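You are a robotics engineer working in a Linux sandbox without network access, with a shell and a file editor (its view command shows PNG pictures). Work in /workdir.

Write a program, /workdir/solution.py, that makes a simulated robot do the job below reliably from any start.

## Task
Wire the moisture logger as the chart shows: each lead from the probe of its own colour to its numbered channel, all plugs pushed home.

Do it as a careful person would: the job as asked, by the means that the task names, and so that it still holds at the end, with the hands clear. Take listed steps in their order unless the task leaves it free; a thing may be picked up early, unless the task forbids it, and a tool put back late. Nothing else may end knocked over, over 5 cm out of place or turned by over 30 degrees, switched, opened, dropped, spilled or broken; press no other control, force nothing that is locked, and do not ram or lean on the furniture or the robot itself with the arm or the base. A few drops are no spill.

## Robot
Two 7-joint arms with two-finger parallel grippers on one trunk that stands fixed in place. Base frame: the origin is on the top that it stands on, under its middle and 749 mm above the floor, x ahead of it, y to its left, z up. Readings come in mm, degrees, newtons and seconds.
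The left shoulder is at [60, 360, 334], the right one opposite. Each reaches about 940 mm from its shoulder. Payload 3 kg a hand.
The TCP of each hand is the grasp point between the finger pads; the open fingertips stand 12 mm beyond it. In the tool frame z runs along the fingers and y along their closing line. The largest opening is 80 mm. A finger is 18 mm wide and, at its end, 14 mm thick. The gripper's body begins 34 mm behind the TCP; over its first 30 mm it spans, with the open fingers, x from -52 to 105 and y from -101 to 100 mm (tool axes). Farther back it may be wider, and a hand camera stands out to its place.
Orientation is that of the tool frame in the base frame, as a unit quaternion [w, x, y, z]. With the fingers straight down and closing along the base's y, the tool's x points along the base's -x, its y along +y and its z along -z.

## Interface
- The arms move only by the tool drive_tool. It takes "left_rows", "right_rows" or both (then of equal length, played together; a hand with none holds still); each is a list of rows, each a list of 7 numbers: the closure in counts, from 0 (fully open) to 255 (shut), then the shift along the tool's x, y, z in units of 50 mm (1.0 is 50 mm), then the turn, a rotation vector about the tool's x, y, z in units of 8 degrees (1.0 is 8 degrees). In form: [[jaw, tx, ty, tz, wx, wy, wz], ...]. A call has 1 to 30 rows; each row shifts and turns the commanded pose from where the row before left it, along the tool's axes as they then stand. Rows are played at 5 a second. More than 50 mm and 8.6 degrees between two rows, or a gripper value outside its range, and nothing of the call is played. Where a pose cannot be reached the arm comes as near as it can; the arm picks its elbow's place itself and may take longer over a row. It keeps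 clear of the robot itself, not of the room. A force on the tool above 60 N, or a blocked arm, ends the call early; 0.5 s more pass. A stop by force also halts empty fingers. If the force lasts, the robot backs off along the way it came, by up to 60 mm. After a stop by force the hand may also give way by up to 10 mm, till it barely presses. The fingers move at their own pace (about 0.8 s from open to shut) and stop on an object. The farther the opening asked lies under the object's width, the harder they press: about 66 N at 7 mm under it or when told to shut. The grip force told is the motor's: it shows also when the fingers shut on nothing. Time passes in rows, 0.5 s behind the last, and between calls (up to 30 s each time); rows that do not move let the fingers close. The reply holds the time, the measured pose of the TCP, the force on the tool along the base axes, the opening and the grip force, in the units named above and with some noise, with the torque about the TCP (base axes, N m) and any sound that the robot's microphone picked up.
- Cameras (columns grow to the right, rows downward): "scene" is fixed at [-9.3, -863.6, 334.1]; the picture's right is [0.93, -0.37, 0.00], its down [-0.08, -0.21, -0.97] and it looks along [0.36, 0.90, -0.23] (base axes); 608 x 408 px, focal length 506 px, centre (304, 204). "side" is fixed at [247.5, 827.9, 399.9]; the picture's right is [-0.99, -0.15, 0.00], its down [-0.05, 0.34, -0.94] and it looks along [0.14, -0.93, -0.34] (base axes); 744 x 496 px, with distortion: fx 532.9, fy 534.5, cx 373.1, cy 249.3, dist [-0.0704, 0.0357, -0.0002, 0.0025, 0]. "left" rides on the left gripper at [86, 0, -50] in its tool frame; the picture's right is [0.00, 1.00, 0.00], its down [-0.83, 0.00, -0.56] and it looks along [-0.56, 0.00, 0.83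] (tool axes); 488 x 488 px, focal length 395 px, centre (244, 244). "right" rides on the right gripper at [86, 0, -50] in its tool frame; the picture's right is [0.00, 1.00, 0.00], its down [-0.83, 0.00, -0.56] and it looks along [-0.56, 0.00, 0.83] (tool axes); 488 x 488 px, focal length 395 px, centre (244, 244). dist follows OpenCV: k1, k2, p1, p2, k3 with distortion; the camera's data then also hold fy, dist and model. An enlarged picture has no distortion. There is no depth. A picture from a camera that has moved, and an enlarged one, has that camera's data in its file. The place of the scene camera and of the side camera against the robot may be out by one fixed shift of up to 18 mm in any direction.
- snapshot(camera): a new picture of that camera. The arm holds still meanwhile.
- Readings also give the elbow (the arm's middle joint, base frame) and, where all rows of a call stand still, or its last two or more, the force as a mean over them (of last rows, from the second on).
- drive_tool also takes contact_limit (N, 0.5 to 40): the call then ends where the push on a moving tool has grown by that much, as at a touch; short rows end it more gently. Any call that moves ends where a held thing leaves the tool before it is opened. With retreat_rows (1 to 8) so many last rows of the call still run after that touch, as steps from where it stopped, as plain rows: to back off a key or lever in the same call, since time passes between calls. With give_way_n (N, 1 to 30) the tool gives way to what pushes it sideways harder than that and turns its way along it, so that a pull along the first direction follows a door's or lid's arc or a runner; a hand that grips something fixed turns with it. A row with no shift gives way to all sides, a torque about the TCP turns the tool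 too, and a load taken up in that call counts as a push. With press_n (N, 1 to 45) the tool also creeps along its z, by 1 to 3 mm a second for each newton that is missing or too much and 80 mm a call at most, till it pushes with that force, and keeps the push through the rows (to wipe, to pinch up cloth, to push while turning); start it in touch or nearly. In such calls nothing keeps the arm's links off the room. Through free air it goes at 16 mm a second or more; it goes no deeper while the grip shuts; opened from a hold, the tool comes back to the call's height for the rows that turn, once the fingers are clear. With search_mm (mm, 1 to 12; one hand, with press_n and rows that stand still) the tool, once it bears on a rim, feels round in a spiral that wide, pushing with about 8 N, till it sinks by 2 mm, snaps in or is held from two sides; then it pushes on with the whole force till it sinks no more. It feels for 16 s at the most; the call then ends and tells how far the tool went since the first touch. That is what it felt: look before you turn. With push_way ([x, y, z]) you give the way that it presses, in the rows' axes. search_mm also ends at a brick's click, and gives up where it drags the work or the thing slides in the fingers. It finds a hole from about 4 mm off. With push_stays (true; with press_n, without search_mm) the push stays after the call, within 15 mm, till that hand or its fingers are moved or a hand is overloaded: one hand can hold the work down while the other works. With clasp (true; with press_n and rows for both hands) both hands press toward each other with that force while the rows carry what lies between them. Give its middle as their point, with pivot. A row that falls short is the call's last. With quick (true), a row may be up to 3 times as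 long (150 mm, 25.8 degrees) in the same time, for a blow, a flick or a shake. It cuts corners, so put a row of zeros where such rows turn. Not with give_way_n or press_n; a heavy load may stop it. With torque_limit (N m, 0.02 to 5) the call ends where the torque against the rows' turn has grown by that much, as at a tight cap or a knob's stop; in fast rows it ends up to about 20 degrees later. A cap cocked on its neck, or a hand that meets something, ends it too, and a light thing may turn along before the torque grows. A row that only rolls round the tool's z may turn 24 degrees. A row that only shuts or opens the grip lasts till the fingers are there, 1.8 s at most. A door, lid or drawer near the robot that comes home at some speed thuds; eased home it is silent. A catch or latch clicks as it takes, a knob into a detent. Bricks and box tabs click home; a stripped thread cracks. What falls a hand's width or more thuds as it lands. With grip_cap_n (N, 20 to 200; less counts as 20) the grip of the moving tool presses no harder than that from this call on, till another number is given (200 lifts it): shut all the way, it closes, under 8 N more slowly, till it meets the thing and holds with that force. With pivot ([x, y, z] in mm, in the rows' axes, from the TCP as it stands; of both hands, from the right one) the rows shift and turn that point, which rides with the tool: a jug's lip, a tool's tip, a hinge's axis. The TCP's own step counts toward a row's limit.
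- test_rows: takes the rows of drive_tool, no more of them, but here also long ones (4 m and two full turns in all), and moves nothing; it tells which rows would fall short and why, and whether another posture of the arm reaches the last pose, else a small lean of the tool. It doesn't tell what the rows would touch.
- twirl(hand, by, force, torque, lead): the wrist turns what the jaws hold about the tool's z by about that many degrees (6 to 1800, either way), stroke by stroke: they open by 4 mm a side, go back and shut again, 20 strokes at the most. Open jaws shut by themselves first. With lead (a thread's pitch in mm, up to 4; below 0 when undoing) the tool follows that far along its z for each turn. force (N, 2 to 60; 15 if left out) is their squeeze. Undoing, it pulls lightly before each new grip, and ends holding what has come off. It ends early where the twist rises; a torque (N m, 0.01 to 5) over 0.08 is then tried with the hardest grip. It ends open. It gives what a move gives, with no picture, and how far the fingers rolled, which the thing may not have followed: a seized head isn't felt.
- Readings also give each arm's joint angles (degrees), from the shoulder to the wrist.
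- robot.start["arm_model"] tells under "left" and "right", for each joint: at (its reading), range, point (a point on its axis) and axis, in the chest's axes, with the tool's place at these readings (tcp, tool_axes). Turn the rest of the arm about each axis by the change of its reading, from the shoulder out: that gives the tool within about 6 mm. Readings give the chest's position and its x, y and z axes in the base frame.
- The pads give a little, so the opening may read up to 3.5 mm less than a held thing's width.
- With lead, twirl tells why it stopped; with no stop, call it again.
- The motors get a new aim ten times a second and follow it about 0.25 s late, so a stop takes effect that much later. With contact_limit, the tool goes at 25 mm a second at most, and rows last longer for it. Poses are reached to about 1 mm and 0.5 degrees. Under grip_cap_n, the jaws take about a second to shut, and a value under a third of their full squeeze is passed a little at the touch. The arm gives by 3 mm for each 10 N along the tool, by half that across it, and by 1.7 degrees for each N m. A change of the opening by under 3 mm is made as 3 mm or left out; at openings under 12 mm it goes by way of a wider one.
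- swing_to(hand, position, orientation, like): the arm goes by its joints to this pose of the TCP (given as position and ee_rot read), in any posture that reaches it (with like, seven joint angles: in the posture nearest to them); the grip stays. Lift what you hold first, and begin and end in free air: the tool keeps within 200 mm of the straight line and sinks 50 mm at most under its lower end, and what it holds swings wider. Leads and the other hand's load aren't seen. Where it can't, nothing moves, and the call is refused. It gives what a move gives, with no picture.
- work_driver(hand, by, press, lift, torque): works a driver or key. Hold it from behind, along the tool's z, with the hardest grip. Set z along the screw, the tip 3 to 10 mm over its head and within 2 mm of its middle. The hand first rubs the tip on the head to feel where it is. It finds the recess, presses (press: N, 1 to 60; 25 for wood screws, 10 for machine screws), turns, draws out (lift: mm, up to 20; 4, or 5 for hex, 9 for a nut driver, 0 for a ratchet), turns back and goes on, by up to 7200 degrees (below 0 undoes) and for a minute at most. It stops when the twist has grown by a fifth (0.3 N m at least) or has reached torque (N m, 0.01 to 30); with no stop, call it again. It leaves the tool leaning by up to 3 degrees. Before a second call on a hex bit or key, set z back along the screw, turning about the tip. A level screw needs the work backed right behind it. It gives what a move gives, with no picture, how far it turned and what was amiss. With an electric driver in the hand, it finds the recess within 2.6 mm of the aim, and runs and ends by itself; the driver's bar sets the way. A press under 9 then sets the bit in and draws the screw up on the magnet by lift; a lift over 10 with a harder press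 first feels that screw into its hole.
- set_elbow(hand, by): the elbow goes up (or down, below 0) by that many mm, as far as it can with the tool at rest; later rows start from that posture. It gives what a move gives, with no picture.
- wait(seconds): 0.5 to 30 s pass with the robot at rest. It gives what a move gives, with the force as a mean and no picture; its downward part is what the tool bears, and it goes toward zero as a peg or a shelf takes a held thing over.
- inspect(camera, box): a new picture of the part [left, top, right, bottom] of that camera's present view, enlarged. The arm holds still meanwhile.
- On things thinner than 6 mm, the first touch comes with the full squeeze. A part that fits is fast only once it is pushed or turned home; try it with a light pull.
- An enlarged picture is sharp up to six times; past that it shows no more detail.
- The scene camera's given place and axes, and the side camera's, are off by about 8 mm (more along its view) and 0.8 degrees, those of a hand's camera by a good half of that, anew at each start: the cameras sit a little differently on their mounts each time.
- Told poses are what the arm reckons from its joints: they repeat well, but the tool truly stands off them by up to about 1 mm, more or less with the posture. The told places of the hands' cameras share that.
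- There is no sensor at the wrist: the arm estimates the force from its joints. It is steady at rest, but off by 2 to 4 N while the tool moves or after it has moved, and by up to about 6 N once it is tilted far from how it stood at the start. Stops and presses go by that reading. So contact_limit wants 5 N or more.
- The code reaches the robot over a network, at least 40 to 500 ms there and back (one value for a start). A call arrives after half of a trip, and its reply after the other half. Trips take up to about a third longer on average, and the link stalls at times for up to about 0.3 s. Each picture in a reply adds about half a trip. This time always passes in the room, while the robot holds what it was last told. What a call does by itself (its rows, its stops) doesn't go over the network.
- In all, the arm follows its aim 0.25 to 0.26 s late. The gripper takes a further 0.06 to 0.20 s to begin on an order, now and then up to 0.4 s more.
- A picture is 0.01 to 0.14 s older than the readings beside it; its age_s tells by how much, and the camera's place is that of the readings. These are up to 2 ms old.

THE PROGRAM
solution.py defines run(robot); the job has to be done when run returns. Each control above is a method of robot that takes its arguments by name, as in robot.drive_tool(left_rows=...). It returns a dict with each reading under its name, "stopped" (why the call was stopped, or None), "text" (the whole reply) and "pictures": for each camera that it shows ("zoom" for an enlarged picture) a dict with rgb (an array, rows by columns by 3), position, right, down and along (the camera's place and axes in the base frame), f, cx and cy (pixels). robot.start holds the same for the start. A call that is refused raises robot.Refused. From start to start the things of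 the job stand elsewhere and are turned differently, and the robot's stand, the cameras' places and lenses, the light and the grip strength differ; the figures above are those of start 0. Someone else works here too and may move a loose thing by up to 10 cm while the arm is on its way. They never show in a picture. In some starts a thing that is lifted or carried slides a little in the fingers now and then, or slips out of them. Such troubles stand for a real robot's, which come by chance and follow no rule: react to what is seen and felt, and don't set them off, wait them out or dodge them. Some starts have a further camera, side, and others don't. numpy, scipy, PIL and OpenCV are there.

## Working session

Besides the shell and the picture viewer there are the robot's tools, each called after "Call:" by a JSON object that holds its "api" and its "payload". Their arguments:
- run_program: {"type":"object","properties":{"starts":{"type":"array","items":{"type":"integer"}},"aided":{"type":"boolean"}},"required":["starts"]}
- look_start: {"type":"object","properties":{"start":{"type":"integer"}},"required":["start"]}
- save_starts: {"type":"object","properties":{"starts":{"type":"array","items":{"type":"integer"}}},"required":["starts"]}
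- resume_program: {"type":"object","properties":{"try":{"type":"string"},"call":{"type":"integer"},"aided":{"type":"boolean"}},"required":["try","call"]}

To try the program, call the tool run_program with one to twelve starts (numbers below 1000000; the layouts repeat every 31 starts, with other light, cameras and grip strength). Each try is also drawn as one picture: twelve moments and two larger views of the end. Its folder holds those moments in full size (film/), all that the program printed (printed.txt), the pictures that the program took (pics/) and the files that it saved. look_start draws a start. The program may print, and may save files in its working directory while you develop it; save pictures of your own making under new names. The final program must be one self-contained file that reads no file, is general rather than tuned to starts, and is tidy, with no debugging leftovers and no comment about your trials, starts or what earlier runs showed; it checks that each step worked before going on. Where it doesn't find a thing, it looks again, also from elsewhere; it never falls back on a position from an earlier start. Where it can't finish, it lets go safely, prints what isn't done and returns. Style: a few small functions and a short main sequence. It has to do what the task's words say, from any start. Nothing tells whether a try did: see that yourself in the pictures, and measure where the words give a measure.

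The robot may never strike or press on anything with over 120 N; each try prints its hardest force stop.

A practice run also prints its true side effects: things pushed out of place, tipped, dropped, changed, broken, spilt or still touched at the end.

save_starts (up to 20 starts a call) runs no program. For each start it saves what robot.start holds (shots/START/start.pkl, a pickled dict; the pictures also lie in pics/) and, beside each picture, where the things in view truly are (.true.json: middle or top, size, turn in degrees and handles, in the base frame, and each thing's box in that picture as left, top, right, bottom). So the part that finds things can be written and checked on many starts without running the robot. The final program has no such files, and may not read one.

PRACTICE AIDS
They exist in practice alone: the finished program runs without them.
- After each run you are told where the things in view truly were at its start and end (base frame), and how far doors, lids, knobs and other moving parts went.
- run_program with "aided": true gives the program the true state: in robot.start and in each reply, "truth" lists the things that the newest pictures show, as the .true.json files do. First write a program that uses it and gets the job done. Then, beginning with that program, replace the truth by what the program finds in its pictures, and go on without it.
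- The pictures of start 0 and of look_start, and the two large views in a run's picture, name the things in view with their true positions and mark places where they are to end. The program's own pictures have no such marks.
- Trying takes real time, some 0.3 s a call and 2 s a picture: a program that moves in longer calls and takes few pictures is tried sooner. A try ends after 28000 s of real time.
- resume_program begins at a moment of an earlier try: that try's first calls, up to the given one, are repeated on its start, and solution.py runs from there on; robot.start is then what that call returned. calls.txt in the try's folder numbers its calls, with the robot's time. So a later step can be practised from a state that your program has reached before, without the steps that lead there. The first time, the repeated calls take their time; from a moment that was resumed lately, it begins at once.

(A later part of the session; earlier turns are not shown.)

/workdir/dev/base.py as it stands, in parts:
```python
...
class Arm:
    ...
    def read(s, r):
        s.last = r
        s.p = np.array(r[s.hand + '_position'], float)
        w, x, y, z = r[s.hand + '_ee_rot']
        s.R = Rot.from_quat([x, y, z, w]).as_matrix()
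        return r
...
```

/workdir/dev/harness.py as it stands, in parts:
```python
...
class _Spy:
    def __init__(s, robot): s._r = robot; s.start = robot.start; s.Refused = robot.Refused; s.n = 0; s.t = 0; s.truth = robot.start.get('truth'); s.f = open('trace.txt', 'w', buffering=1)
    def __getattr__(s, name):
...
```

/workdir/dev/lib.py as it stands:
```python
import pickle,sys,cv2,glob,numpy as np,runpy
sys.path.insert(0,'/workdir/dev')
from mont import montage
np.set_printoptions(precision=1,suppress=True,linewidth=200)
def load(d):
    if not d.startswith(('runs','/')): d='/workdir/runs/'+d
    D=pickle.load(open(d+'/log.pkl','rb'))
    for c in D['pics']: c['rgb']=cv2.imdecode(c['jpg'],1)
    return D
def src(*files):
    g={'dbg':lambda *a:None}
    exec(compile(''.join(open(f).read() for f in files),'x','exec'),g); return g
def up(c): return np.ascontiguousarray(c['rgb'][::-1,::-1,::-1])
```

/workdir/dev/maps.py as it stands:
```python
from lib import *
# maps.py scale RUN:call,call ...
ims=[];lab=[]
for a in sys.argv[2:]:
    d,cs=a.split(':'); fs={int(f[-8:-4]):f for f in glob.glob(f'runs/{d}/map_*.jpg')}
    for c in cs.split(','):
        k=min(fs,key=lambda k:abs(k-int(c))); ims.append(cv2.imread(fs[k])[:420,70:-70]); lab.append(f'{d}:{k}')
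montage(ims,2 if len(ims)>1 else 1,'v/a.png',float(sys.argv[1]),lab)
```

Call:
{"api": "run_program", "payload": {"starts": [0,1,2,4,6,7,8,9,10,11,12,13], "aided": true}}

```text
start 0: the program ran to its end; ended at 2234 s after 1058 calls; force stops 0; side effects: none; picture: runs/015_start0/film.png
truly, at the start (base frame, mm): red lead middle [427.0, -109.0, -6.0]; red plug middle [367.0, 151.0, -2.0], turned -161.0 degrees; red plug middle [438.0, -373.0, -2.0], turned -9.0 degrees; yellow lead middle [198.0, -20.0, -6.0]; yellow plug middle [170.0, 243.0, -2.0], turned -171.0 degrees; yellow plug middle [249.0, -283.0, -2.0], turned 11.0 degrees; green lead middle [435.0, 76.0, -6.0]; green plug middle [367.0, 328.0, -2.0], turned -151.0 degrees; green plug middle [497.0, -183.0, -2.0], turned 17.0 degrees; blue lead middle [318.0, -96.0, -6.0]; blue plug middle [282.0, 169.0, -2.0], turned -172.0 degrees; blue plug middle [357.0, -361.0, -2.0], turned 8.0 degrees; white lead middle [352.0, -72.0, -4.0]; white plug middle [322.0, 176.0, -2.0], turned -24.0 degrees; white plug middle [429.0, -319.0, -2.0], turned -179.0 degrees; black lead middle [247.0, 12.0, -6.0]
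truly, at the end (base frame, mm): red lead middle [343.0, 209.0, 12.0]; red plug middle [432.0, 417.0, 39.0], turned 98.0 degrees; red plug middle [323.0, -9.0, -2.0], turned -136.0 degrees; yellow lead middle [172.0, -31.0, -6.0]; yellow plug middle [132.0, 227.0, -2.0], turned -175.0 degrees; yellow plug middle [248.0, -287.0, -2.0], turned 13.0 degrees; green lead middle [374.0, 64.0, 22.0]; green plug middle [454.0, 239.0, 39.0], turned 97.0 degrees; green plug middle [489.0, -51.0, 39.0], turned 96.0 degrees; blue lead middle [415.0, -37.0, 35.0]; blue plug middle [466.0, 139.0, 39.0], turned 87.0 degrees; blue plug middle [507.0, -198.0, 39.0], turned -84.0 degrees; white lead middle [404.0, -97.0, 17.0]; white plug middle [477.0, 44.0, 39.0], turned -83.0 degrees; white plug middle [518.0, -287.0, 39.0], turned -84.0 degrees; black lead middle [348.0, -237.0, 4.0]

start 1: the program ran to its end; ended at 2039 s after 999 calls; force stops 0; side effects: none; picture: runs/015_start1/film.png
truly, at the start (base frame, mm): red lead middle [333.0, 158.0, -2.0]; red plug middle [534.0, 326.0, 3.0], turned -54.0 degrees; red plug middle [136.0, -14.0, 3.0], turned 117.0 degrees; yellow lead middle [223.0, 251.0, -2.0]; yellow plug middle [369.0, 448.0, 3.0], turned 167.0 degrees; green lead middle [354.0, 32.0, 0.0]; green plug middle [531.0, 196.0, 3.0], turned -91.0 degrees; green plug middle [147.0, -92.0, 3.0], turned -89.0 degrees; blue lead middle [394.0, 261.0, -1.0]; blue plug middle [606.0, 424.0, 3.0], turned -51.0 degrees; blue plug middle [171.0, 112.0, 3.0], turned 122.0 degrees; white lead middle [433.0, 145.0, -2.0]; white plug middle [644.0, 297.0, 3.0], turned -74.0 degrees; white plug middle [222.0, -13.0, 3.0], turned 115.0 degrees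; black lead middle [261.0, 155.0, -2.0]; black plug middle [445.0, 351.0, 3.0], turned -43.0 degrees
truly, at the end (base frame, mm): red lead middle [535.0, 292.0, 17.0]; red plug middle [733.0, 318.0, 44.0], turned -16.0 degrees; red plug middle [494.0, 93.0, 44.0], turned -138.0 degrees; yellow lead middle [473.0, 233.0, 28.0]; yellow plug middle [667.0, 256.0, 44.0], turned 42.0 degrees; yellow plug middle [425.0, 27.0, 44.0], turned 51.0 degrees; green lead middle [405.0, 181.0, 14.0]; green plug middle [601.0, 195.0, 44.0], turned -134.0 degrees; green plug middle [390.0, -6.0, 44.0], turned -137.0 degrees; blue lead middle [360.0, 276.0, 15.0]; blue plug middle [529.0, 126.0, 44.0], turned -134.0 degrees; blue plug middle [290.0, 204.0, 3.0], turned -149.0 degrees; white lead middle [273.0, 34.0, 18.0]; white plug middle [460.0, 60.0, 44.0], turned -136.0 degrees; white plug middle [217.0, -170.0, 44.0], turned -137.0 degrees; black lead middle [212.0, -33.0, 15.0]

start 2: the program ran to its end; ended at 2126 s after 1057 calls; force stops 0; side effects: none; picture: runs/015_start2/film.png
truly, at the start (base frame, mm): red lead middle [357.0, -48.0, -2.0]; red plug middle [341.0, 214.0, 3.0], turned -171.0 degrees; red plug middle [322.0, -308.0, 3.0], turned -3.0 degrees; yellow lead middle [178.0, -40.0, -2.0]; yellow plug middle [171.0, 183.0, 3.0], turned 142.0 degrees; yellow plug middle [179.0, -264.0, 3.0], turned -49.0 degrees; green lead middle [460.0, -44.0, -2.0]; green plug middle [449.0, 221.0, 3.0], turned 177.0 degrees; green plug middle [425.0, -305.0, 3.0], turned -22.0 degrees; blue lead middle [310.0, -72.0, -2.0]; blue plug middle [307.0, 185.0, 3.0], turned -163.0 degrees; blue plug middle [260.0, -329.0, 3.0], turned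 -4.0 degrees; white lead middle [426.0, -87.0, -1.0]; white plug middle [404.0, 157.0, 3.0], turned 29.0 degrees; white plug middle [389.0, -346.0, 3.0], turned -176.0 degrees; black lead middle [242.0, -194.0, -2.0]
truly, at the end (base frame, mm): red lead middle [384.0, 158.0, 15.0]; red plug middle [500.0, 306.0, 44.0], turned 73.0 degrees; red plug middle [487.0, -22.0, 44.0], turned -92.0 degrees; yellow lead middle [385.0, 46.0, 17.0]; yellow plug middle [496.0, 216.0, 44.0], turned 85.0 degrees; yellow plug middle [483.0, -117.0, 44.0], turned 88.0 degrees; green lead middle [353.0, -30.0, 12.0]; green plug middle [492.0, 126.0, 44.0], turned -91.0 degrees; green plug middle [238.0, -70.0, 3.0], turned 37.0 degrees; blue lead middle [379.0, -142.0, 15.0]; blue plug middle [488.0, 26.0, 44.0], turned 84.0 degrees; blue plug middle [475.0, -313.0, 44.0], turned -94.0 degrees; white lead middle [368.0, -230.0, 17.0]; white plug middle [485.0, -69.0, 44.0], turned -92.0 degrees; white plug middle [471.0, -403.0, 44.0], turned -114.0 degrees; black lead middle [346.0, -349.0, 15.0]

start 4: the program ran to its end; ended at 2129 s after 1073 calls; force stops 1, the hardest at 60 N; side effects: none; picture: runs/015_start4/film.png
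truly, at the start (base frame, mm): red lead middle [310.0, -32.0, -3.0]; red plug middle [293.0, 229.0, 1.0], turned 7.0 degrees; red plug middle [294.0, -297.0, 0.0], turned -178.0 degrees; yellow lead middle [222.0, -31.0, -4.0]; yellow plug middle [186.0, 218.0, 0.0], turned -136.0 degrees; yellow plug middle [160.0, -289.0, 0.0], turned -19.0 degrees; green lead middle [410.0, -28.0, -4.0]; green plug middle [384.0, 225.0, 0.0], turned 170.0 degrees; green plug middle [411.0, -287.0, 0.0], turned -3.0 degrees; blue lead middle [315.0, -35.0, -1.0]; blue plug middle [313.0, 225.0, 0.0], turned -174.0 degrees; blue plug middle [236.0, -285.0, 0.0], turned -21.0 degrees; white lead middle [346.0, 63.0, -4.0]; white plug middle [365.0, 330.0, 0.0], turned -4.0 degrees; white plug middle [324.0, -204.0, 0.0], turned 175.0 degrees; black lead middle [243.0, -70.0, -4.0]
truly, at the end (base frame, mm): red lead middle [438.0, 162.0, 42.0]; red plug middle [519.0, 371.0, 41.0], turned 84.0 degrees; red plug middle [481.0, 45.0, 41.0], turned -98.0 degrees; yellow lead middle [397.0, 152.0, 19.0]; yellow plug middle [509.0, 282.0, 41.0], turned 75.0 degrees; yellow plug middle [469.0, -50.0, 41.0], turned -98.0 degrees; green lead middle [395.0, 58.0, 26.0]; green plug middle [498.0, 192.0, 41.0], turned 79.0 degrees; green plug middle [464.0, -98.0, 42.0], turned -92.0 degrees; blue lead middle [343.0, -77.0, 12.0]; blue plug middle [486.0, 93.0, 41.0], turned 82.0 degrees; blue plug middle [258.0, -309.0, 0.0], turned 178.0 degrees; white lead middle [381.0, -135.0, 19.0]; white plug middle [475.0, -2.0, 41.0], turned -94.0 degrees; white plug middle [437.0, -334.0, 41.0], turned -96.0 degrees; black lead middle [349.0, -76.0, 18.0]

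start 6: the program ran to its end; ended at 1984 s after 1027 calls; force stops 0; side effects: none; picture: runs/015_start6/film.png
truly, at the start (base frame, mm): red lead middle [411.0, 81.0, -2.0]; red plug middle [365.0, 345.0, 2.0], turned 10.0 degrees; red plug middle [456.0, -183.0, 2.0], turned -171.0 degrees; yellow lead middle [172.0, -14.0, -2.0]; yellow plug middle [154.0, 219.0, 2.0], turned 135.0 degrees; yellow plug middle [166.0, -248.0, 2.0], turned -43.0 degrees; green lead middle [440.0, -27.0, -1.0]; green plug middle [456.0, 230.0, 2.0], turned -178.0 degrees; green plug middle [457.0, -292.0, 2.0], turned 4.0 degrees; blue lead middle [388.0, -158.0, -1.0]; blue plug middle [231.0, 22.0, 2.0], turned 70.0 degrees; blue plug middle [418.0, -414.0, 2.0], turned 179.0 degrees; white lead middle [386.0, 1.0, -2.0]; white plug middle [335.0, 261.0, 2.0], turned 24.0 degrees; white plug middle [380.0, -265.0, 2.0], turned 168.0 degrees; black lead middle [226.0, -121.0, -2.0]
truly, at the end (base frame, mm): red lead middle [413.0, 216.0, 16.0]; red plug middle [466.0, 374.0, 43.0], turned -89.0 degrees; red plug middle [475.0, 46.0, 43.0], turned -88.0 degrees; yellow lead middle [362.0, 102.0, 19.0]; yellow plug middle [468.0, 284.0, 43.0], turned 95.0 degrees; yellow plug middle [477.0, -50.0, 43.0], turned 91.0 degrees; green lead middle [359.0, 67.0, 16.0]; green plug middle [471.0, 194.0, 43.0], turned 91.0 degrees; green plug middle [479.0, -98.0, 43.0], turned -88.0 degrees; blue lead middle [388.0, -87.0, 19.0]; blue plug middle [474.0, 94.0, 43.0], turned -89.0 degrees; blue plug middle [483.0, -246.0, 43.0], turned -89.0 degrees; white lead middle [374.0, -170.0, 13.0]; white plug middle [476.0, -2.0, 43.0], turned -88.0 degrees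; white plug middle [485.0, -336.0, 43.0], turned -88.0 degrees; black lead middle [390.0, -247.0, 18.0]

start 7: the program ran to its end; ended at 1712 s after 881 calls; force stops 0; side effects: none; picture: runs/015_start7/film.png
truly, at the start (base frame, mm): red lead middle [340.0, -182.0, -5.0]; red plug middle [318.0, 76.0, 0.0], turned 22.0 degrees; red plug middle [341.0, -438.0, 0.0], turned 169.0 degrees; yellow lead middle [198.0, -10.0, -5.0]; yellow plug middle [195.0, 256.0, 0.0], turned -172.0 degrees; yellow plug middle [209.0, -278.0, 0.0], turned 0.0 degrees; green lead middle [459.0, -182.0, -5.0]; green plug middle [409.0, 77.0, 0.0], turned -168.0 degrees; green plug middle [440.0, -433.0, 0.0], turned -29.0 degrees; blue lead middle [304.0, -158.0, -5.0]; blue plug middle [287.0, 92.0, 0.0], turned -152.0 degrees; blue plug middle [318.0, -413.0, 0.0], turned 15.0 degrees; white lead middle [363.0, -101.0, -5.0]; white plug middle [369.0, 150.0, 0.0], turned -44.0 degrees; white plug middle [379.0, -368.0, 0.0], turned -176.0 degrees; black lead middle [227.0, -130.0, -5.0]
truly, at the end (base frame, mm): red lead middle [379.0, 104.0, 20.0]; red plug middle [454.0, 306.0, 41.0], turned 78.0 degrees; red plug middle [477.0, -20.0, 41.0], turned 91.0 degrees; yellow lead middle [357.0, 44.0, 18.0]; yellow plug middle [460.0, 217.0, 41.0], turned -86.0 degrees; yellow plug middle [484.0, -117.0, 41.0], turned -85.0 degrees; green lead middle [370.0, 6.0, 15.0]; green plug middle [467.0, 127.0, 41.0], turned -86.0 degrees; green plug middle [487.0, -164.0, 41.0], turned 94.0 degrees; blue lead middle [377.0, -150.0, 10.0]; blue plug middle [474.0, 27.0, 41.0], turned 92.0 degrees; blue plug middle [497.0, -312.0, 41.0], turned 98.0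 degrees; white lead middle [380.0, -239.0, 12.0]; white plug middle [480.0, -68.0, 41.0], turned -86.0 degrees; white plug middle [504.0, -402.0, 41.0], turned -86.0 degrees; black lead middle [389.0, -334.0, 11.0]

start 8: the program ran to its end; ended at 1630 s after 842 calls; force stops 0; side effects: none; picture: runs/015_start8/film.png
truly, at the start (base frame, mm): red lead middle [424.0, 17.0, 2.0]; red plug middle [392.0, 259.0, 4.0], turned -130.0 degrees; red plug middle [380.0, -243.0, 4.0], turned 1.0 degrees; yellow lead middle [264.0, 114.0, 0.0]; yellow plug middle [241.0, 372.0, 4.0], turned 176.0 degrees; yellow plug middle [269.0, -139.0, 4.0], turned -20.0 degrees; green lead middle [441.0, 46.0, 0.0]; green plug middle [444.0, 301.0, 4.0], turned -174.0 degrees; green plug middle [469.0, -173.0, 4.0], turned -109.0 degrees; blue lead middle [349.0, 12.0, 0.0]; blue plug middle [294.0, 264.0, 4.0], turned -171.0 degrees; blue plug middle [316.0, -245.0, 4.0], turned -13.0 degrees; white lead middle [399.0, -72.0, 0.0]; white plug middle [356.0, 193.0, 4.0], turned 9.0 degrees; white plug middle [441.0, -337.0, 4.0], turned -171.0 degrees; black lead middle [196.0, 27.0, 0.0]
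truly, at the end (base frame, mm): red lead middle [406.0, 207.0, 14.0]; red plug middle [471.0, 410.0, 45.0], turned 94.0 degrees; red plug middle [498.0, 83.0, 45.0], turned -85.0 degrees; yellow lead middle [390.0, 140.0, 18.0]; yellow plug middle [478.0, 320.0, 45.0], turned 94.0 degrees; yellow plug middle [505.0, -13.0, 45.0], turned 95.0 degrees; green lead middle [404.0, 104.0, 18.0]; green plug middle [486.0, 230.0, 45.0], turned 94.0 degrees; green plug middle [509.0, -61.0, 45.0], turned -94.0 degrees; blue lead middle [426.0, -28.0, 17.0]; blue plug middle [494.0, 131.0, 45.0], turned -85.0 degrees; blue plug middle [521.0, -208.0, 45.0], turned -86.0 degrees; white lead middle [438.0, -95.0, 26.0]; white plug middle [502.0, 35.0, 45.0], turned -85.0 degrees; white plug middle [528.0, -298.0, 45.0], turned -87.0 degrees; black lead middle [397.0, -260.0, 18.0]

start 9: the program ran to its end; ended at 1860 s after 1086 calls; force stops 1, the hardest at 60 N; side effects: none; picture: runs/015_start9/film.png
truly, at the start (base frame, mm): red lead middle [432.0, 44.0, -3.0]; red plug middle [382.0, 295.0, 2.0], turned 35.0 degrees; red plug middle [411.0, -217.0, 2.0], turned 167.0 degrees; yellow lead middle [219.0, 7.0, -3.0]; yellow plug middle [202.0, 272.0, 2.0], turned -170.0 degrees; yellow plug middle [184.0, -254.0, 2.0], turned -22.0 degrees; green lead middle [413.0, -83.0, -1.0]; green plug middle [404.0, 176.0, 2.0], turned 17.0 degrees; green plug middle [375.0, -345.0, 2.0], turned 178.0 degrees; blue lead middle [342.0, -154.0, -2.0]; blue plug middle [305.0, 103.0, 2.0], turned -160.0 degrees; blue plug middle [314.0, -415.0, 2.0], turned 1.0 degrees; white lead middle [356.0, -113.0, -1.0]; white plug middle [346.0, 145.0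, 2.0], turned 1.0 degrees; white plug middle [273.0, -356.0, 2.0], turned 150.0 degrees; black lead middle [265.0, 37.0, -3.0]
truly, at the end (base frame, mm): red lead middle [387.0, 153.0, 20.0]; red plug middle [475.0, 324.0, 43.0], turned 84.0 degrees; red plug middle [465.0, -4.0, 42.0], turned -92.0 degrees; yellow lead middle [213.0, -33.0, -3.0]; yellow plug middle [178.0, 228.0, 2.0], turned 29.0 degrees; yellow plug middle [177.0, -295.0, 2.0], turned -9.0 degrees; green lead middle [386.0, -45.0, 30.0]; green plug middle [469.0, 144.0, 43.0], turned 88.0 degrees; green plug middle [460.0, -148.0, 43.0], turned -91.0 degrees; blue lead middle [321.0, -90.0, 9.0]; blue plug middle [466.0, 44.0, 43.0], turned 88.0 degrees; blue plug middle [323.0, -118.0, 2.0], turned 107.0 degrees; white lead middle [382.0, -204.0, 28.0]; white plug middle [463.0, -52.0, 43.0], turned -83.0 degrees; white plug middle [453.0, -385.0, 43.0], turned 87.0 degrees; black lead middle [389.0, -277.0, 34.0]

start 10: the program ran to its end; ended at 1934 s after 964 calls; force stops 0; side effects: none; picture: runs/015_start10/film.png
truly, at the start (base frame, mm): red lead middle [419.0, 213.0, -1.0]; red plug middle [573.0, 418.0, 3.0], turned -4.0 degrees; red plug middle [221.0, 33.0, 3.0], turned 138.0 degrees; yellow lead middle [342.0, 318.0, 1.0]; yellow plug middle [485.0, 525.0, 3.0], turned 133.0 degrees; yellow plug middle [175.0, 150.0, 3.0], turned -89.0 degrees; green lead middle [323.0, -12.0, -1.0]; green plug middle [530.0, 154.0, 3.0], turned -45.0 degrees; green plug middle [142.0, -200.0, 3.0], turned 117.0 degrees; blue lead middle [303.0, 155.0, -1.0]; blue plug middle [467.0, 360.0, 3.0], turned 156.0 degrees; blue plug middle [141.0, -51.0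, 3.0], turned -31.0 degrees; white lead middle [404.0, 79.0, 0.0]; white plug middle [571.0, 277.0, 3.0], turned -33.0 degrees; white plug middle [176.0, -48.0, 3.0], turned 116.0 degrees; black lead middle [220.0, 115.0, -2.0]
truly, at the end (base frame, mm): red lead middle [528.0, 301.0, 13.0]; red plug middle [726.0, 344.0, 44.0], turned -133.0 degrees; red plug middle [498.0, 108.0, 44.0], turned -136.0 degrees; yellow lead middle [466.0, 239.0, 19.0]; yellow plug middle [663.0, 279.0, 44.0], turned 44.0 degrees; yellow plug middle [432.0, 39.0, 44.0], turned -135.0 degrees; green lead middle [331.0, -17.0, -1.0]; green plug middle [539.0, 151.0, 3.0], turned -47.0 degrees; green plug middle [142.0, -198.0, 3.0], turned 115.0 degrees; blue lead middle [333.0, 98.0, 17.0]; blue plug middle [531.0, 142.0, 44.0], turned -132.0 degrees; blue plug middle [296.0, -103.0, 44.0], turned -148.0 degrees; white lead middle [384.0, 123.0, 10.0]; white plug middle [465.0, 73.0, 44.0], turned -134.0 degrees; white plug middle [212.0, 12.0, 3.0], turned -69.0 degrees; black lead middle [229.0, 121.0, 8.0]

start 11: the program ran to its end; ended at 1639 s after 804 calls; force stops 4, the hardest at 109 N; side effects: none; picture: runs/015_start11/film.png
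truly, at the start (base frame, mm): red lead middle [401.0, -17.0, -1.0]; red plug middle [406.0, 251.0, 3.0], turned -1.0 degrees; red plug middle [395.0, -285.0, 3.0], turned 178.0 degrees; yellow lead middle [181.0, -10.0, 0.0]; yellow plug middle [305.0, 210.0, 3.0], turned 173.0 degrees; yellow plug middle [157.0, -258.0, 3.0], turned 24.0 degrees; green lead middle [422.0, -135.0, -1.0]; green plug middle [438.0, 132.0, 3.0], turned -178.0 degrees; green plug middle [381.0, -399.0, 3.0], turned -12.0 degrees; blue lead middle [316.0, -138.0, 0.0]; blue plug middle [326.0, 115.0, 3.0], turned -147.0 degrees; blue plug middle [268.0, -395.0, 3.0], turned 3.0 degrees; white lead middle [340.0, -54.0, -1.0]; white plug middle [350.0, 214.0, 3.0], turned -2.0 degrees; white plug middle [329.0, -322.0, 3.0], turned 177.0 degrees; black lead middle [192.0, -81.0, -1.0]
truly, at the end (base frame, mm): red lead middle [339.0, 120.0, 27.0]; red plug middle [443.0, 261.0, 43.0], turned -89.0 degrees; red plug middle [447.0, -67.0, 44.0], turned -92.0 degrees; yellow lead middle [337.0, 5.0, 18.0]; yellow plug middle [455.0, 171.0, 44.0], turned 88.0 degrees; yellow plug middle [444.0, -163.0, 44.0], turned 90.0 degrees; green lead middle [385.0, -77.0, 29.0]; green plug middle [452.0, 81.0, 44.0], turned 89.0 degrees; green plug middle [443.0, -211.0, 44.0], turned -92.0 degrees; blue lead middle [342.0, -183.0, 13.0]; blue plug middle [449.0, -19.0, 44.0], turned -89.0 degrees; blue plug middle [438.0, -358.0, 44.0], turned -92.0 degrees; white lead middle [344.0, -271.0, 16.0]; white plug middle [446.0, -115.0, 44.0], turned 88.0 degrees; white plug middle [435.0, -448.0, 44.0], turned 88.0 degrees; black lead middle [301.0, -448.0, 7.0]

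start 12: the program ran to its end; ended at 1830 s after 816 calls; force stops 0; side effects: none; picture: runs/015_start12/film.png
truly, at the start (base frame, mm): red lead middle [339.0, -1.0, 2.0]; red plug middle [305.0, 265.0, 6.0], turned 6.0 degrees; red plug middle [332.0, -262.0, 6.0], turned 153.0 degrees; yellow lead middle [229.0, -11.0, 2.0]; yellow plug middle [181.0, 247.0, 6.0], turned -166.0 degrees; yellow plug middle [158.0, -232.0, 6.0], turned -65.0 degrees; green lead middle [427.0, 12.0, 3.0]; green plug middle [408.0, 251.0, 6.0], turned -133.0 degrees; green plug middle [436.0, -228.0, 6.0], turned 5.0 degrees; blue lead middle [277.0, 29.0, 3.0]; blue plug middle [232.0, 272.0, 6.0], turned -135.0 degrees; blue plug middle [308.0, -228.0, 6.0], turned 12.0 degrees; white lead middle [336.0, 18.0, 3.0]; white plug middle [367.0, 263.0, 6.0], turned -27.0 degrees; white plug middle [397.0, -232.0, 6.0], turned -174.0 degrees; black lead middle [246.0, -56.0, 2.0]
truly, at the end (base frame, mm): red lead middle [336.0, 233.0, 20.0]; red plug middle [433.0, 410.0, 47.0], turned 95.0 degrees; red plug middle [467.0, 84.0, 47.0], turned -83.0 degrees; yellow lead middle [347.0, 145.0, 22.0]; yellow plug middle [442.0, 320.0, 47.0], turned -82.0 degrees; yellow plug middle [479.0, -12.0, 47.0], turned -83.0 degrees; green lead middle [434.0, 14.0, 35.0]; green plug middle [452.0, 231.0, 47.0], turned 78.0 degrees; green plug middle [503.0, -239.0, 57.0], turned -165.0 degrees; blue lead middle [371.0, -50.0, 24.0]; blue plug middle [463.0, 131.0, 47.0], turned 96.0 degrees; blue plug middle [500.0, -206.0, 47.0], turned 96.0 degrees; white lead middle [378.0, -135.0, 20.0]; white plug middle [474.0, 36.0, 47.0], turned -82.0 degrees;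 white plug middle [510.0, -296.0, 47.0], turned -84.0 degrees; black lead middle [377.0, -252.0, 21.0]

start 13: the program ran to its end; ended at 1920 s after 949 calls; force stops 2, the hardest at 101 N; side effects: none; picture: runs/015_start13/film.png
truly, at the start (base frame, mm): red lead middle [347.0, -56.0, 0.0]; red plug middle [325.0, 209.0, 3.0], turned -1.0 degrees; red plug middle [355.0, -319.0, 3.0], turned 163.0 degrees; yellow lead middle [140.0, -19.0, -2.0]; yellow plug middle [168.0, 244.0, 3.0], turned 155.0 degrees; yellow plug middle [150.0, -287.0, 3.0], turned 3.0 degrees; green lead middle [437.0, 16.0, -1.0]; green plug middle [413.0, 268.0, 3.0], turned -152.0 degrees; green plug middle [346.0, -230.0, 3.0], turned -31.0 degrees; blue lead middle [244.0, -150.0, -2.0]; blue plug middle [246.0, 114.0, 3.0], turned -175.0 degrees; blue plug middle [190.0, -407.0, 3.0], turned -25.0 degrees; white lead middle [396.0, -99.0, -2.0]; white plug middle [378.0, 163.0, 3.0], turned -169.0 degrees; white plug middle [440.0, -361.0, 3.0], turned 16.0 degrees; black lead middle [245.0, -13.0, -1.0]
truly, at the end (base frame, mm): red lead middle [356.0, 174.0, 15.0]; red plug middle [480.0, 333.0, 44.0], turned 78.0 degrees; red plug middle [463.0, 6.0, 44.0], turned -95.0 degrees; yellow lead middle [352.0, 79.0, 17.0]; yellow plug middle [476.0, 243.0, 44.0], turned 85.0 degrees; yellow plug middle [458.0, -91.0, 44.0], turned -95.0 degrees; green lead middle [365.0, -23.0, 16.0]; green plug middle [471.0, 153.0, 44.0], turned 85.0 degrees; green plug middle [456.0, -138.0, 44.0], turned 87.0 degrees; blue lead middle [346.0, -115.0, 17.0]; blue plug middle [466.0, 53.0, 44.0], turned 85.0 degrees; blue plug middle [448.0, -286.0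, 44.0], turned 88.0 degrees; white lead middle [350.0, -190.0, 19.0]; white plug middle [461.0, -43.0, 44.0], turned -91.0 degrees; white plug middle [444.0, -376.0, 44.0], turned 86.0 degrees; black lead middle [330.0, -297.0, 15.0]
```

```bash
cd /workdir && cat > dev/sum.py <<'EOF'
import sys,glob,re
from collections import Counter
T=Counter()
for f in sorted(glob.glob(f'/workdir/runs/{sys.argv[1]}_*/out.txt'),key=lambda f:int(re.search(r'start(\d+)',f)[1])):
    txt=open(f).read(); seq=[]
    for blk in txt.split(']  close ')[1:]:
        head=blk.split('\n')[0]; body=blk.split('] plan')[0]; g=re.search(r'FIRM|SIDES|ENDS|CORD',head)[0][0]
        col=head.split()[2]; col='k' if col=='black' else col[0]; s=int(head.split()[-1]); col=col.upper() if abs(s)>200 else col
        if 'NOT READY' in body: o='n'
        elif re.search(r'push .*True',body): o='+' if not re.search(r'push .*False',body) else '2'
        elif 'push' in body: o='P'
        elif 'back from' in body: o='B'
        elif 'laid True' in body: o=''
        elif re.search(r'laid False.* -?0\.\d\n',body): o='d'
        elif 'laid False' in body: o='c'
        else: o='x'
        seq.append(col+(g if g!='F' else '')+o); T[g+o]+=1
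    print(re.search(r'start(\d+)',f)[1],'undone',txt.count('Not done'),'idle',len(re.findall(r'plan \d+ \d+ None',txt)),'plans',txt.count('] plan'),'gone',txt.count('GONE'),':',*seq)
print(sorted(T.items()))
EOF
python3 dev/sum.py 015; grep -h "REFUSED" runs/015*/trace.txt | cut -d' ' -f3 | sort | uniq -c; grep  "leant\|blocked\|above 60\|force on the tool was" runs/015*/trace.txt | sed -E 's/wire\/handle_one_plug\///; s/runs\/015_//; s/trace.txt//; s/the commanded.*//' | cut -c1-420
```

```text
0 undone 4 idle 0 plans 36 gone 0 : gEx GE GP REx wP W2 gC G2 g2 RS rP rE RCx b2 wE w2 RCc RP BEc RSc BS B2 rEx YS RE R2 rEc rE KE KP KE KS K2
1 undone 1 idle 0 plans 36 gone 0 : GE G+ wE b+ R+ gE g2 BE w2 k+ rE r2 K2 W+ Y+ BC BEn BEn BEn yE yE y+ BC BC BS BS BS BE BE BE BS BSn BSn BSn BCx BE BP
2 undone 1 idle 0 plans 36 gone 0 : GE GE gEd R+ WE W+ GS GC wEx b+ wC GE GS G+ rE r+ yS y+ gEx Y+ wEd wS gP k+ K+ BEn BE BS B+ gP gEx gSc gP wE wS w+ gS
4 undone 2 idle 0 plans 36 gone 0 : gE gEn gE w+ G+ WE WEn WE rEc WSn WSn WEn YEn YS YE Y2 y+ BE WE r2 RE b2 k+ RP W2 gS gC g+ R2 KE KB BC BB KS KB KC KE KB KS KB BS
6 undone 0 idle 0 plans 33 gone 0 : GE rE gE W+ G+ R+ w+ BE b+ rE r+ KCn KC k+ gE gP gS g+ y+ BE BS B+ KEx KS KP K+ YC YE YE Y+
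7 undone 0 idle 0 plans 26 gone 0 : GE wE gE w+ g+ WE W+ RE b+ G+ r+ B+ K+ R+ YE YE YS Y+ yE y+ kC kE kP kS kE k+
8 undone 0 idle 0 plans 24 gone 0 : g+ GEc G+ RE R+ WE WE W+ b+ B+ rEx wE w+ rEd y+ rSc Kn KE K+ YE YE YE Y+ r+ k+
9 undone 3 idle 0 plans 36 gone 0 : GE rE wE G2 RS gE R2 kE K+ BE BS BE BS BE BE r+ k+ BEc WS wEx YE YEn YEc Yn Yn Yn YSn YSn YSn YEn YEn YSn wSn wSn wSn bEn bEn bE b+ BSc gEx gS g+ W+ wE w2 BC
10 undone 4 idle 0 plans 36 gone 0 : GEc r+ R+ wE gEn gEn gEn B+ Kn Kn KSn Y+ wE w2 KEn KEn KEn bE bE b+ yE k+ Kn Kn Kn KSn KSn KSn KCn KCn KCn yE yS yE yC y+ KEn KEn KEn KCc Kn Kn Kn KSn KSn KSn KEn KE Kn Kn Kn KCn KCn KSn gEn gEn gEn KEn KE KSn KSn KSn Kn Kn Kn
11 undone 1 idle 6 plans 29 gone 0 : GE RE R+ YE gEc GP WE rE b2 G+ r2 YE Y2 wEc wE B2 g+ Wn W+ y+ wE K+ wS w+
12 undone 1 idle 6 plans 30 gone 0 : w+ W+ GE gE gE R2 gS gCc gP G2 B2 b+ YE YE YS Y+ yE rE r+ y2 k2 KEx KE K2
13 undone 0 idle 0 plans 29 gone 0 : WE GE G+ w+ W+ R+ gE rE r+ gS gE kE b+ kEn kE kS kS k+ KE K+ YS YE YE Y+ y+ BE g2 BE BS B+
[('C', 14), ('Cc', 3), ('Cn', 6), ('Cx', 2), ('E', 111), ('Ec', 9), ('Ed', 3), ('En', 28), ('Ex', 11), ('F+', 95), ('F2', 32), ('FB', 5), ('FP', 15), ('Fn', 19), ('S', 39), ('Sc', 4), ('Sn', 23)]
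     20 wire/handle_one_plug/get_ready/approach/swing/swing_once
     34 wire/handle_one_plug/look/look_from/swing/swing_once
     12 wire/survey/look_with_either/look/look_from/swing/swing_once
```

```bash
cd /workdir && cat > dev/stops.py <<'EOF'
import sys,glob,re
for f in sorted(glob.glob(f'/workdir/runs/{sys.argv[1]}_*/trace.txt')):
    n=0; prev=''
    for l in open(f):
        m=re.search(r'stops so far: (\d+)',l)
        if m and int(m[1])>n or 'leant' in l or 'thud' in l or 'blocked' in l:
            n=int(m[1]) if m else n
            print(re.search(r'start(\d+)',f)[1],re.sub(r'wire/(handle_one_plug/)?|/<genexpr>|/drive|drive_tool|; the commanded.*|stops so far|\.\d','',l.strip())[:330])
EOF
python3 dev/stops.py 015; python3 dev/maps.py 0.68 015_start11:9999 015_start12:9999 015_start4:9999 015_start2:9999 015_start1:9999 015_start9:9999
```

```text
1 696 1477 swing_to right survey/look_with_either/look/look_from/swing/swing_once posit=[111,17,344] ft_fo=[2,0,0] grip_=79 joint=[95,-12,-20,128,13,92,29] heard: thud
11 470 949  right survey/look_with_either/look/look_from/swing/rise/move posit=[337,226,160] ft_fo=[8,2,-8] grip_=46 joint=[93,30,-27,109,-6,39,82] : 1, the hardest at 109 N stopped in row 4 (right hand): the force on the tool passed its limit at 109 N (the readings are from after the stop)
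11 471 953  right survey/look_with_either/look/look_from/swing/rise/move posit=[353,222,172] ft_fo=[8,5,-14] grip_=46 joint=[91,29,-27,109,-8,38,81] : 2, the hardest at 109 N stopped in row 6 (right hand): the force on the tool passed its limit at 71 N (the readings are from after the stop)
11 472 957  right survey/look_with_either/look/look_from/swing/rise/move posit=[362,220,179] ft_fo=[6,6,-12] grip_=46 joint=[91,28,-27,109,-9,38,82] : 3, the hardest at 109 N stopped in row 5 (right hand): the force on the tool passed its limit at 71 N (the readings are from after the stop)
11 473 960  right survey/look_with_either/look/look_from/swing/rise/move posit=[362,210,196] ft_fo=[0,1,4] grip_=46 joint=[91,25,-28,111,-11,38,83] : 4, the hardest at 109 N stopped in row 5 (right hand): the force on the tool passed its limit at 75 N (the readings are from after the stop)
13 203 361  right carry_out/take/move posit=[314,-173,8] ft_fo=[-1,-1,2] grip_=20 joint=[35,19,0,166,-1,-5,-18] : 1, the hardest at 60 N stopped in row 6 (right hand): the force on the tool passed its limit at 60 N (the readings are from after the stop)
13 923 1877  left is_home/move posit=[451,-138,109] ft_fo=[-1,1,2] grip_=22 joint=[60,29,-7,115,-20,25,68] : 2, the hardest at 101 N stopped in row 6 (left hand): the force on the tool passed its limit at 101 N (the readings are from after the stop)
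4 577 1069  left carry_out/take/move posit=[218,134,7] ft_fo=[0,-0,-0] grip_=20 joint=[53,16,0,164,-19,15,0] : 1, the hardest at 60 N stopped in row 5 (left hand): the force on the tool passed its limit at 60 N (the readings are from after the stop)
4 919 1840  left survey/look_with_either/look/look_from/swing/rise/move posit=[332,-193,334] ft_fo=[1,0,0] grip_=16 joint=[62,11,1,103,-0,65,-11] heard: thud : 1, the hardest at 60 N
4 1030 2057  right survey/look_with_either/look/look_from/swing/rise/move posit=[380,-319,333] ft_fo=[0,-0,-1] grip_=22 joint=[14,-30,-6,145,-2,80,2] heard: thud : 1, the hardest at 60 N
8 455 836  left carry_out/lay_down/move posit=[276,13,90] ft_fo=[0,-0,2] grip_=0 joint=[60,7,-2,154,0,18,66] heard: thud stopped in row 12 (left hand): the held thing left the tool
9 597 1116  right carry_out/take/set_fingers posit=[341,122,20] ft_fo=[2,3,7] grip_=41 joint=[57,34,2,123,-2,22,69] : 1, the hardest at 60 N stopped in row 1 (right hand): the force on the tool passed its limit at 60 N (the readings are from after the stop)
```

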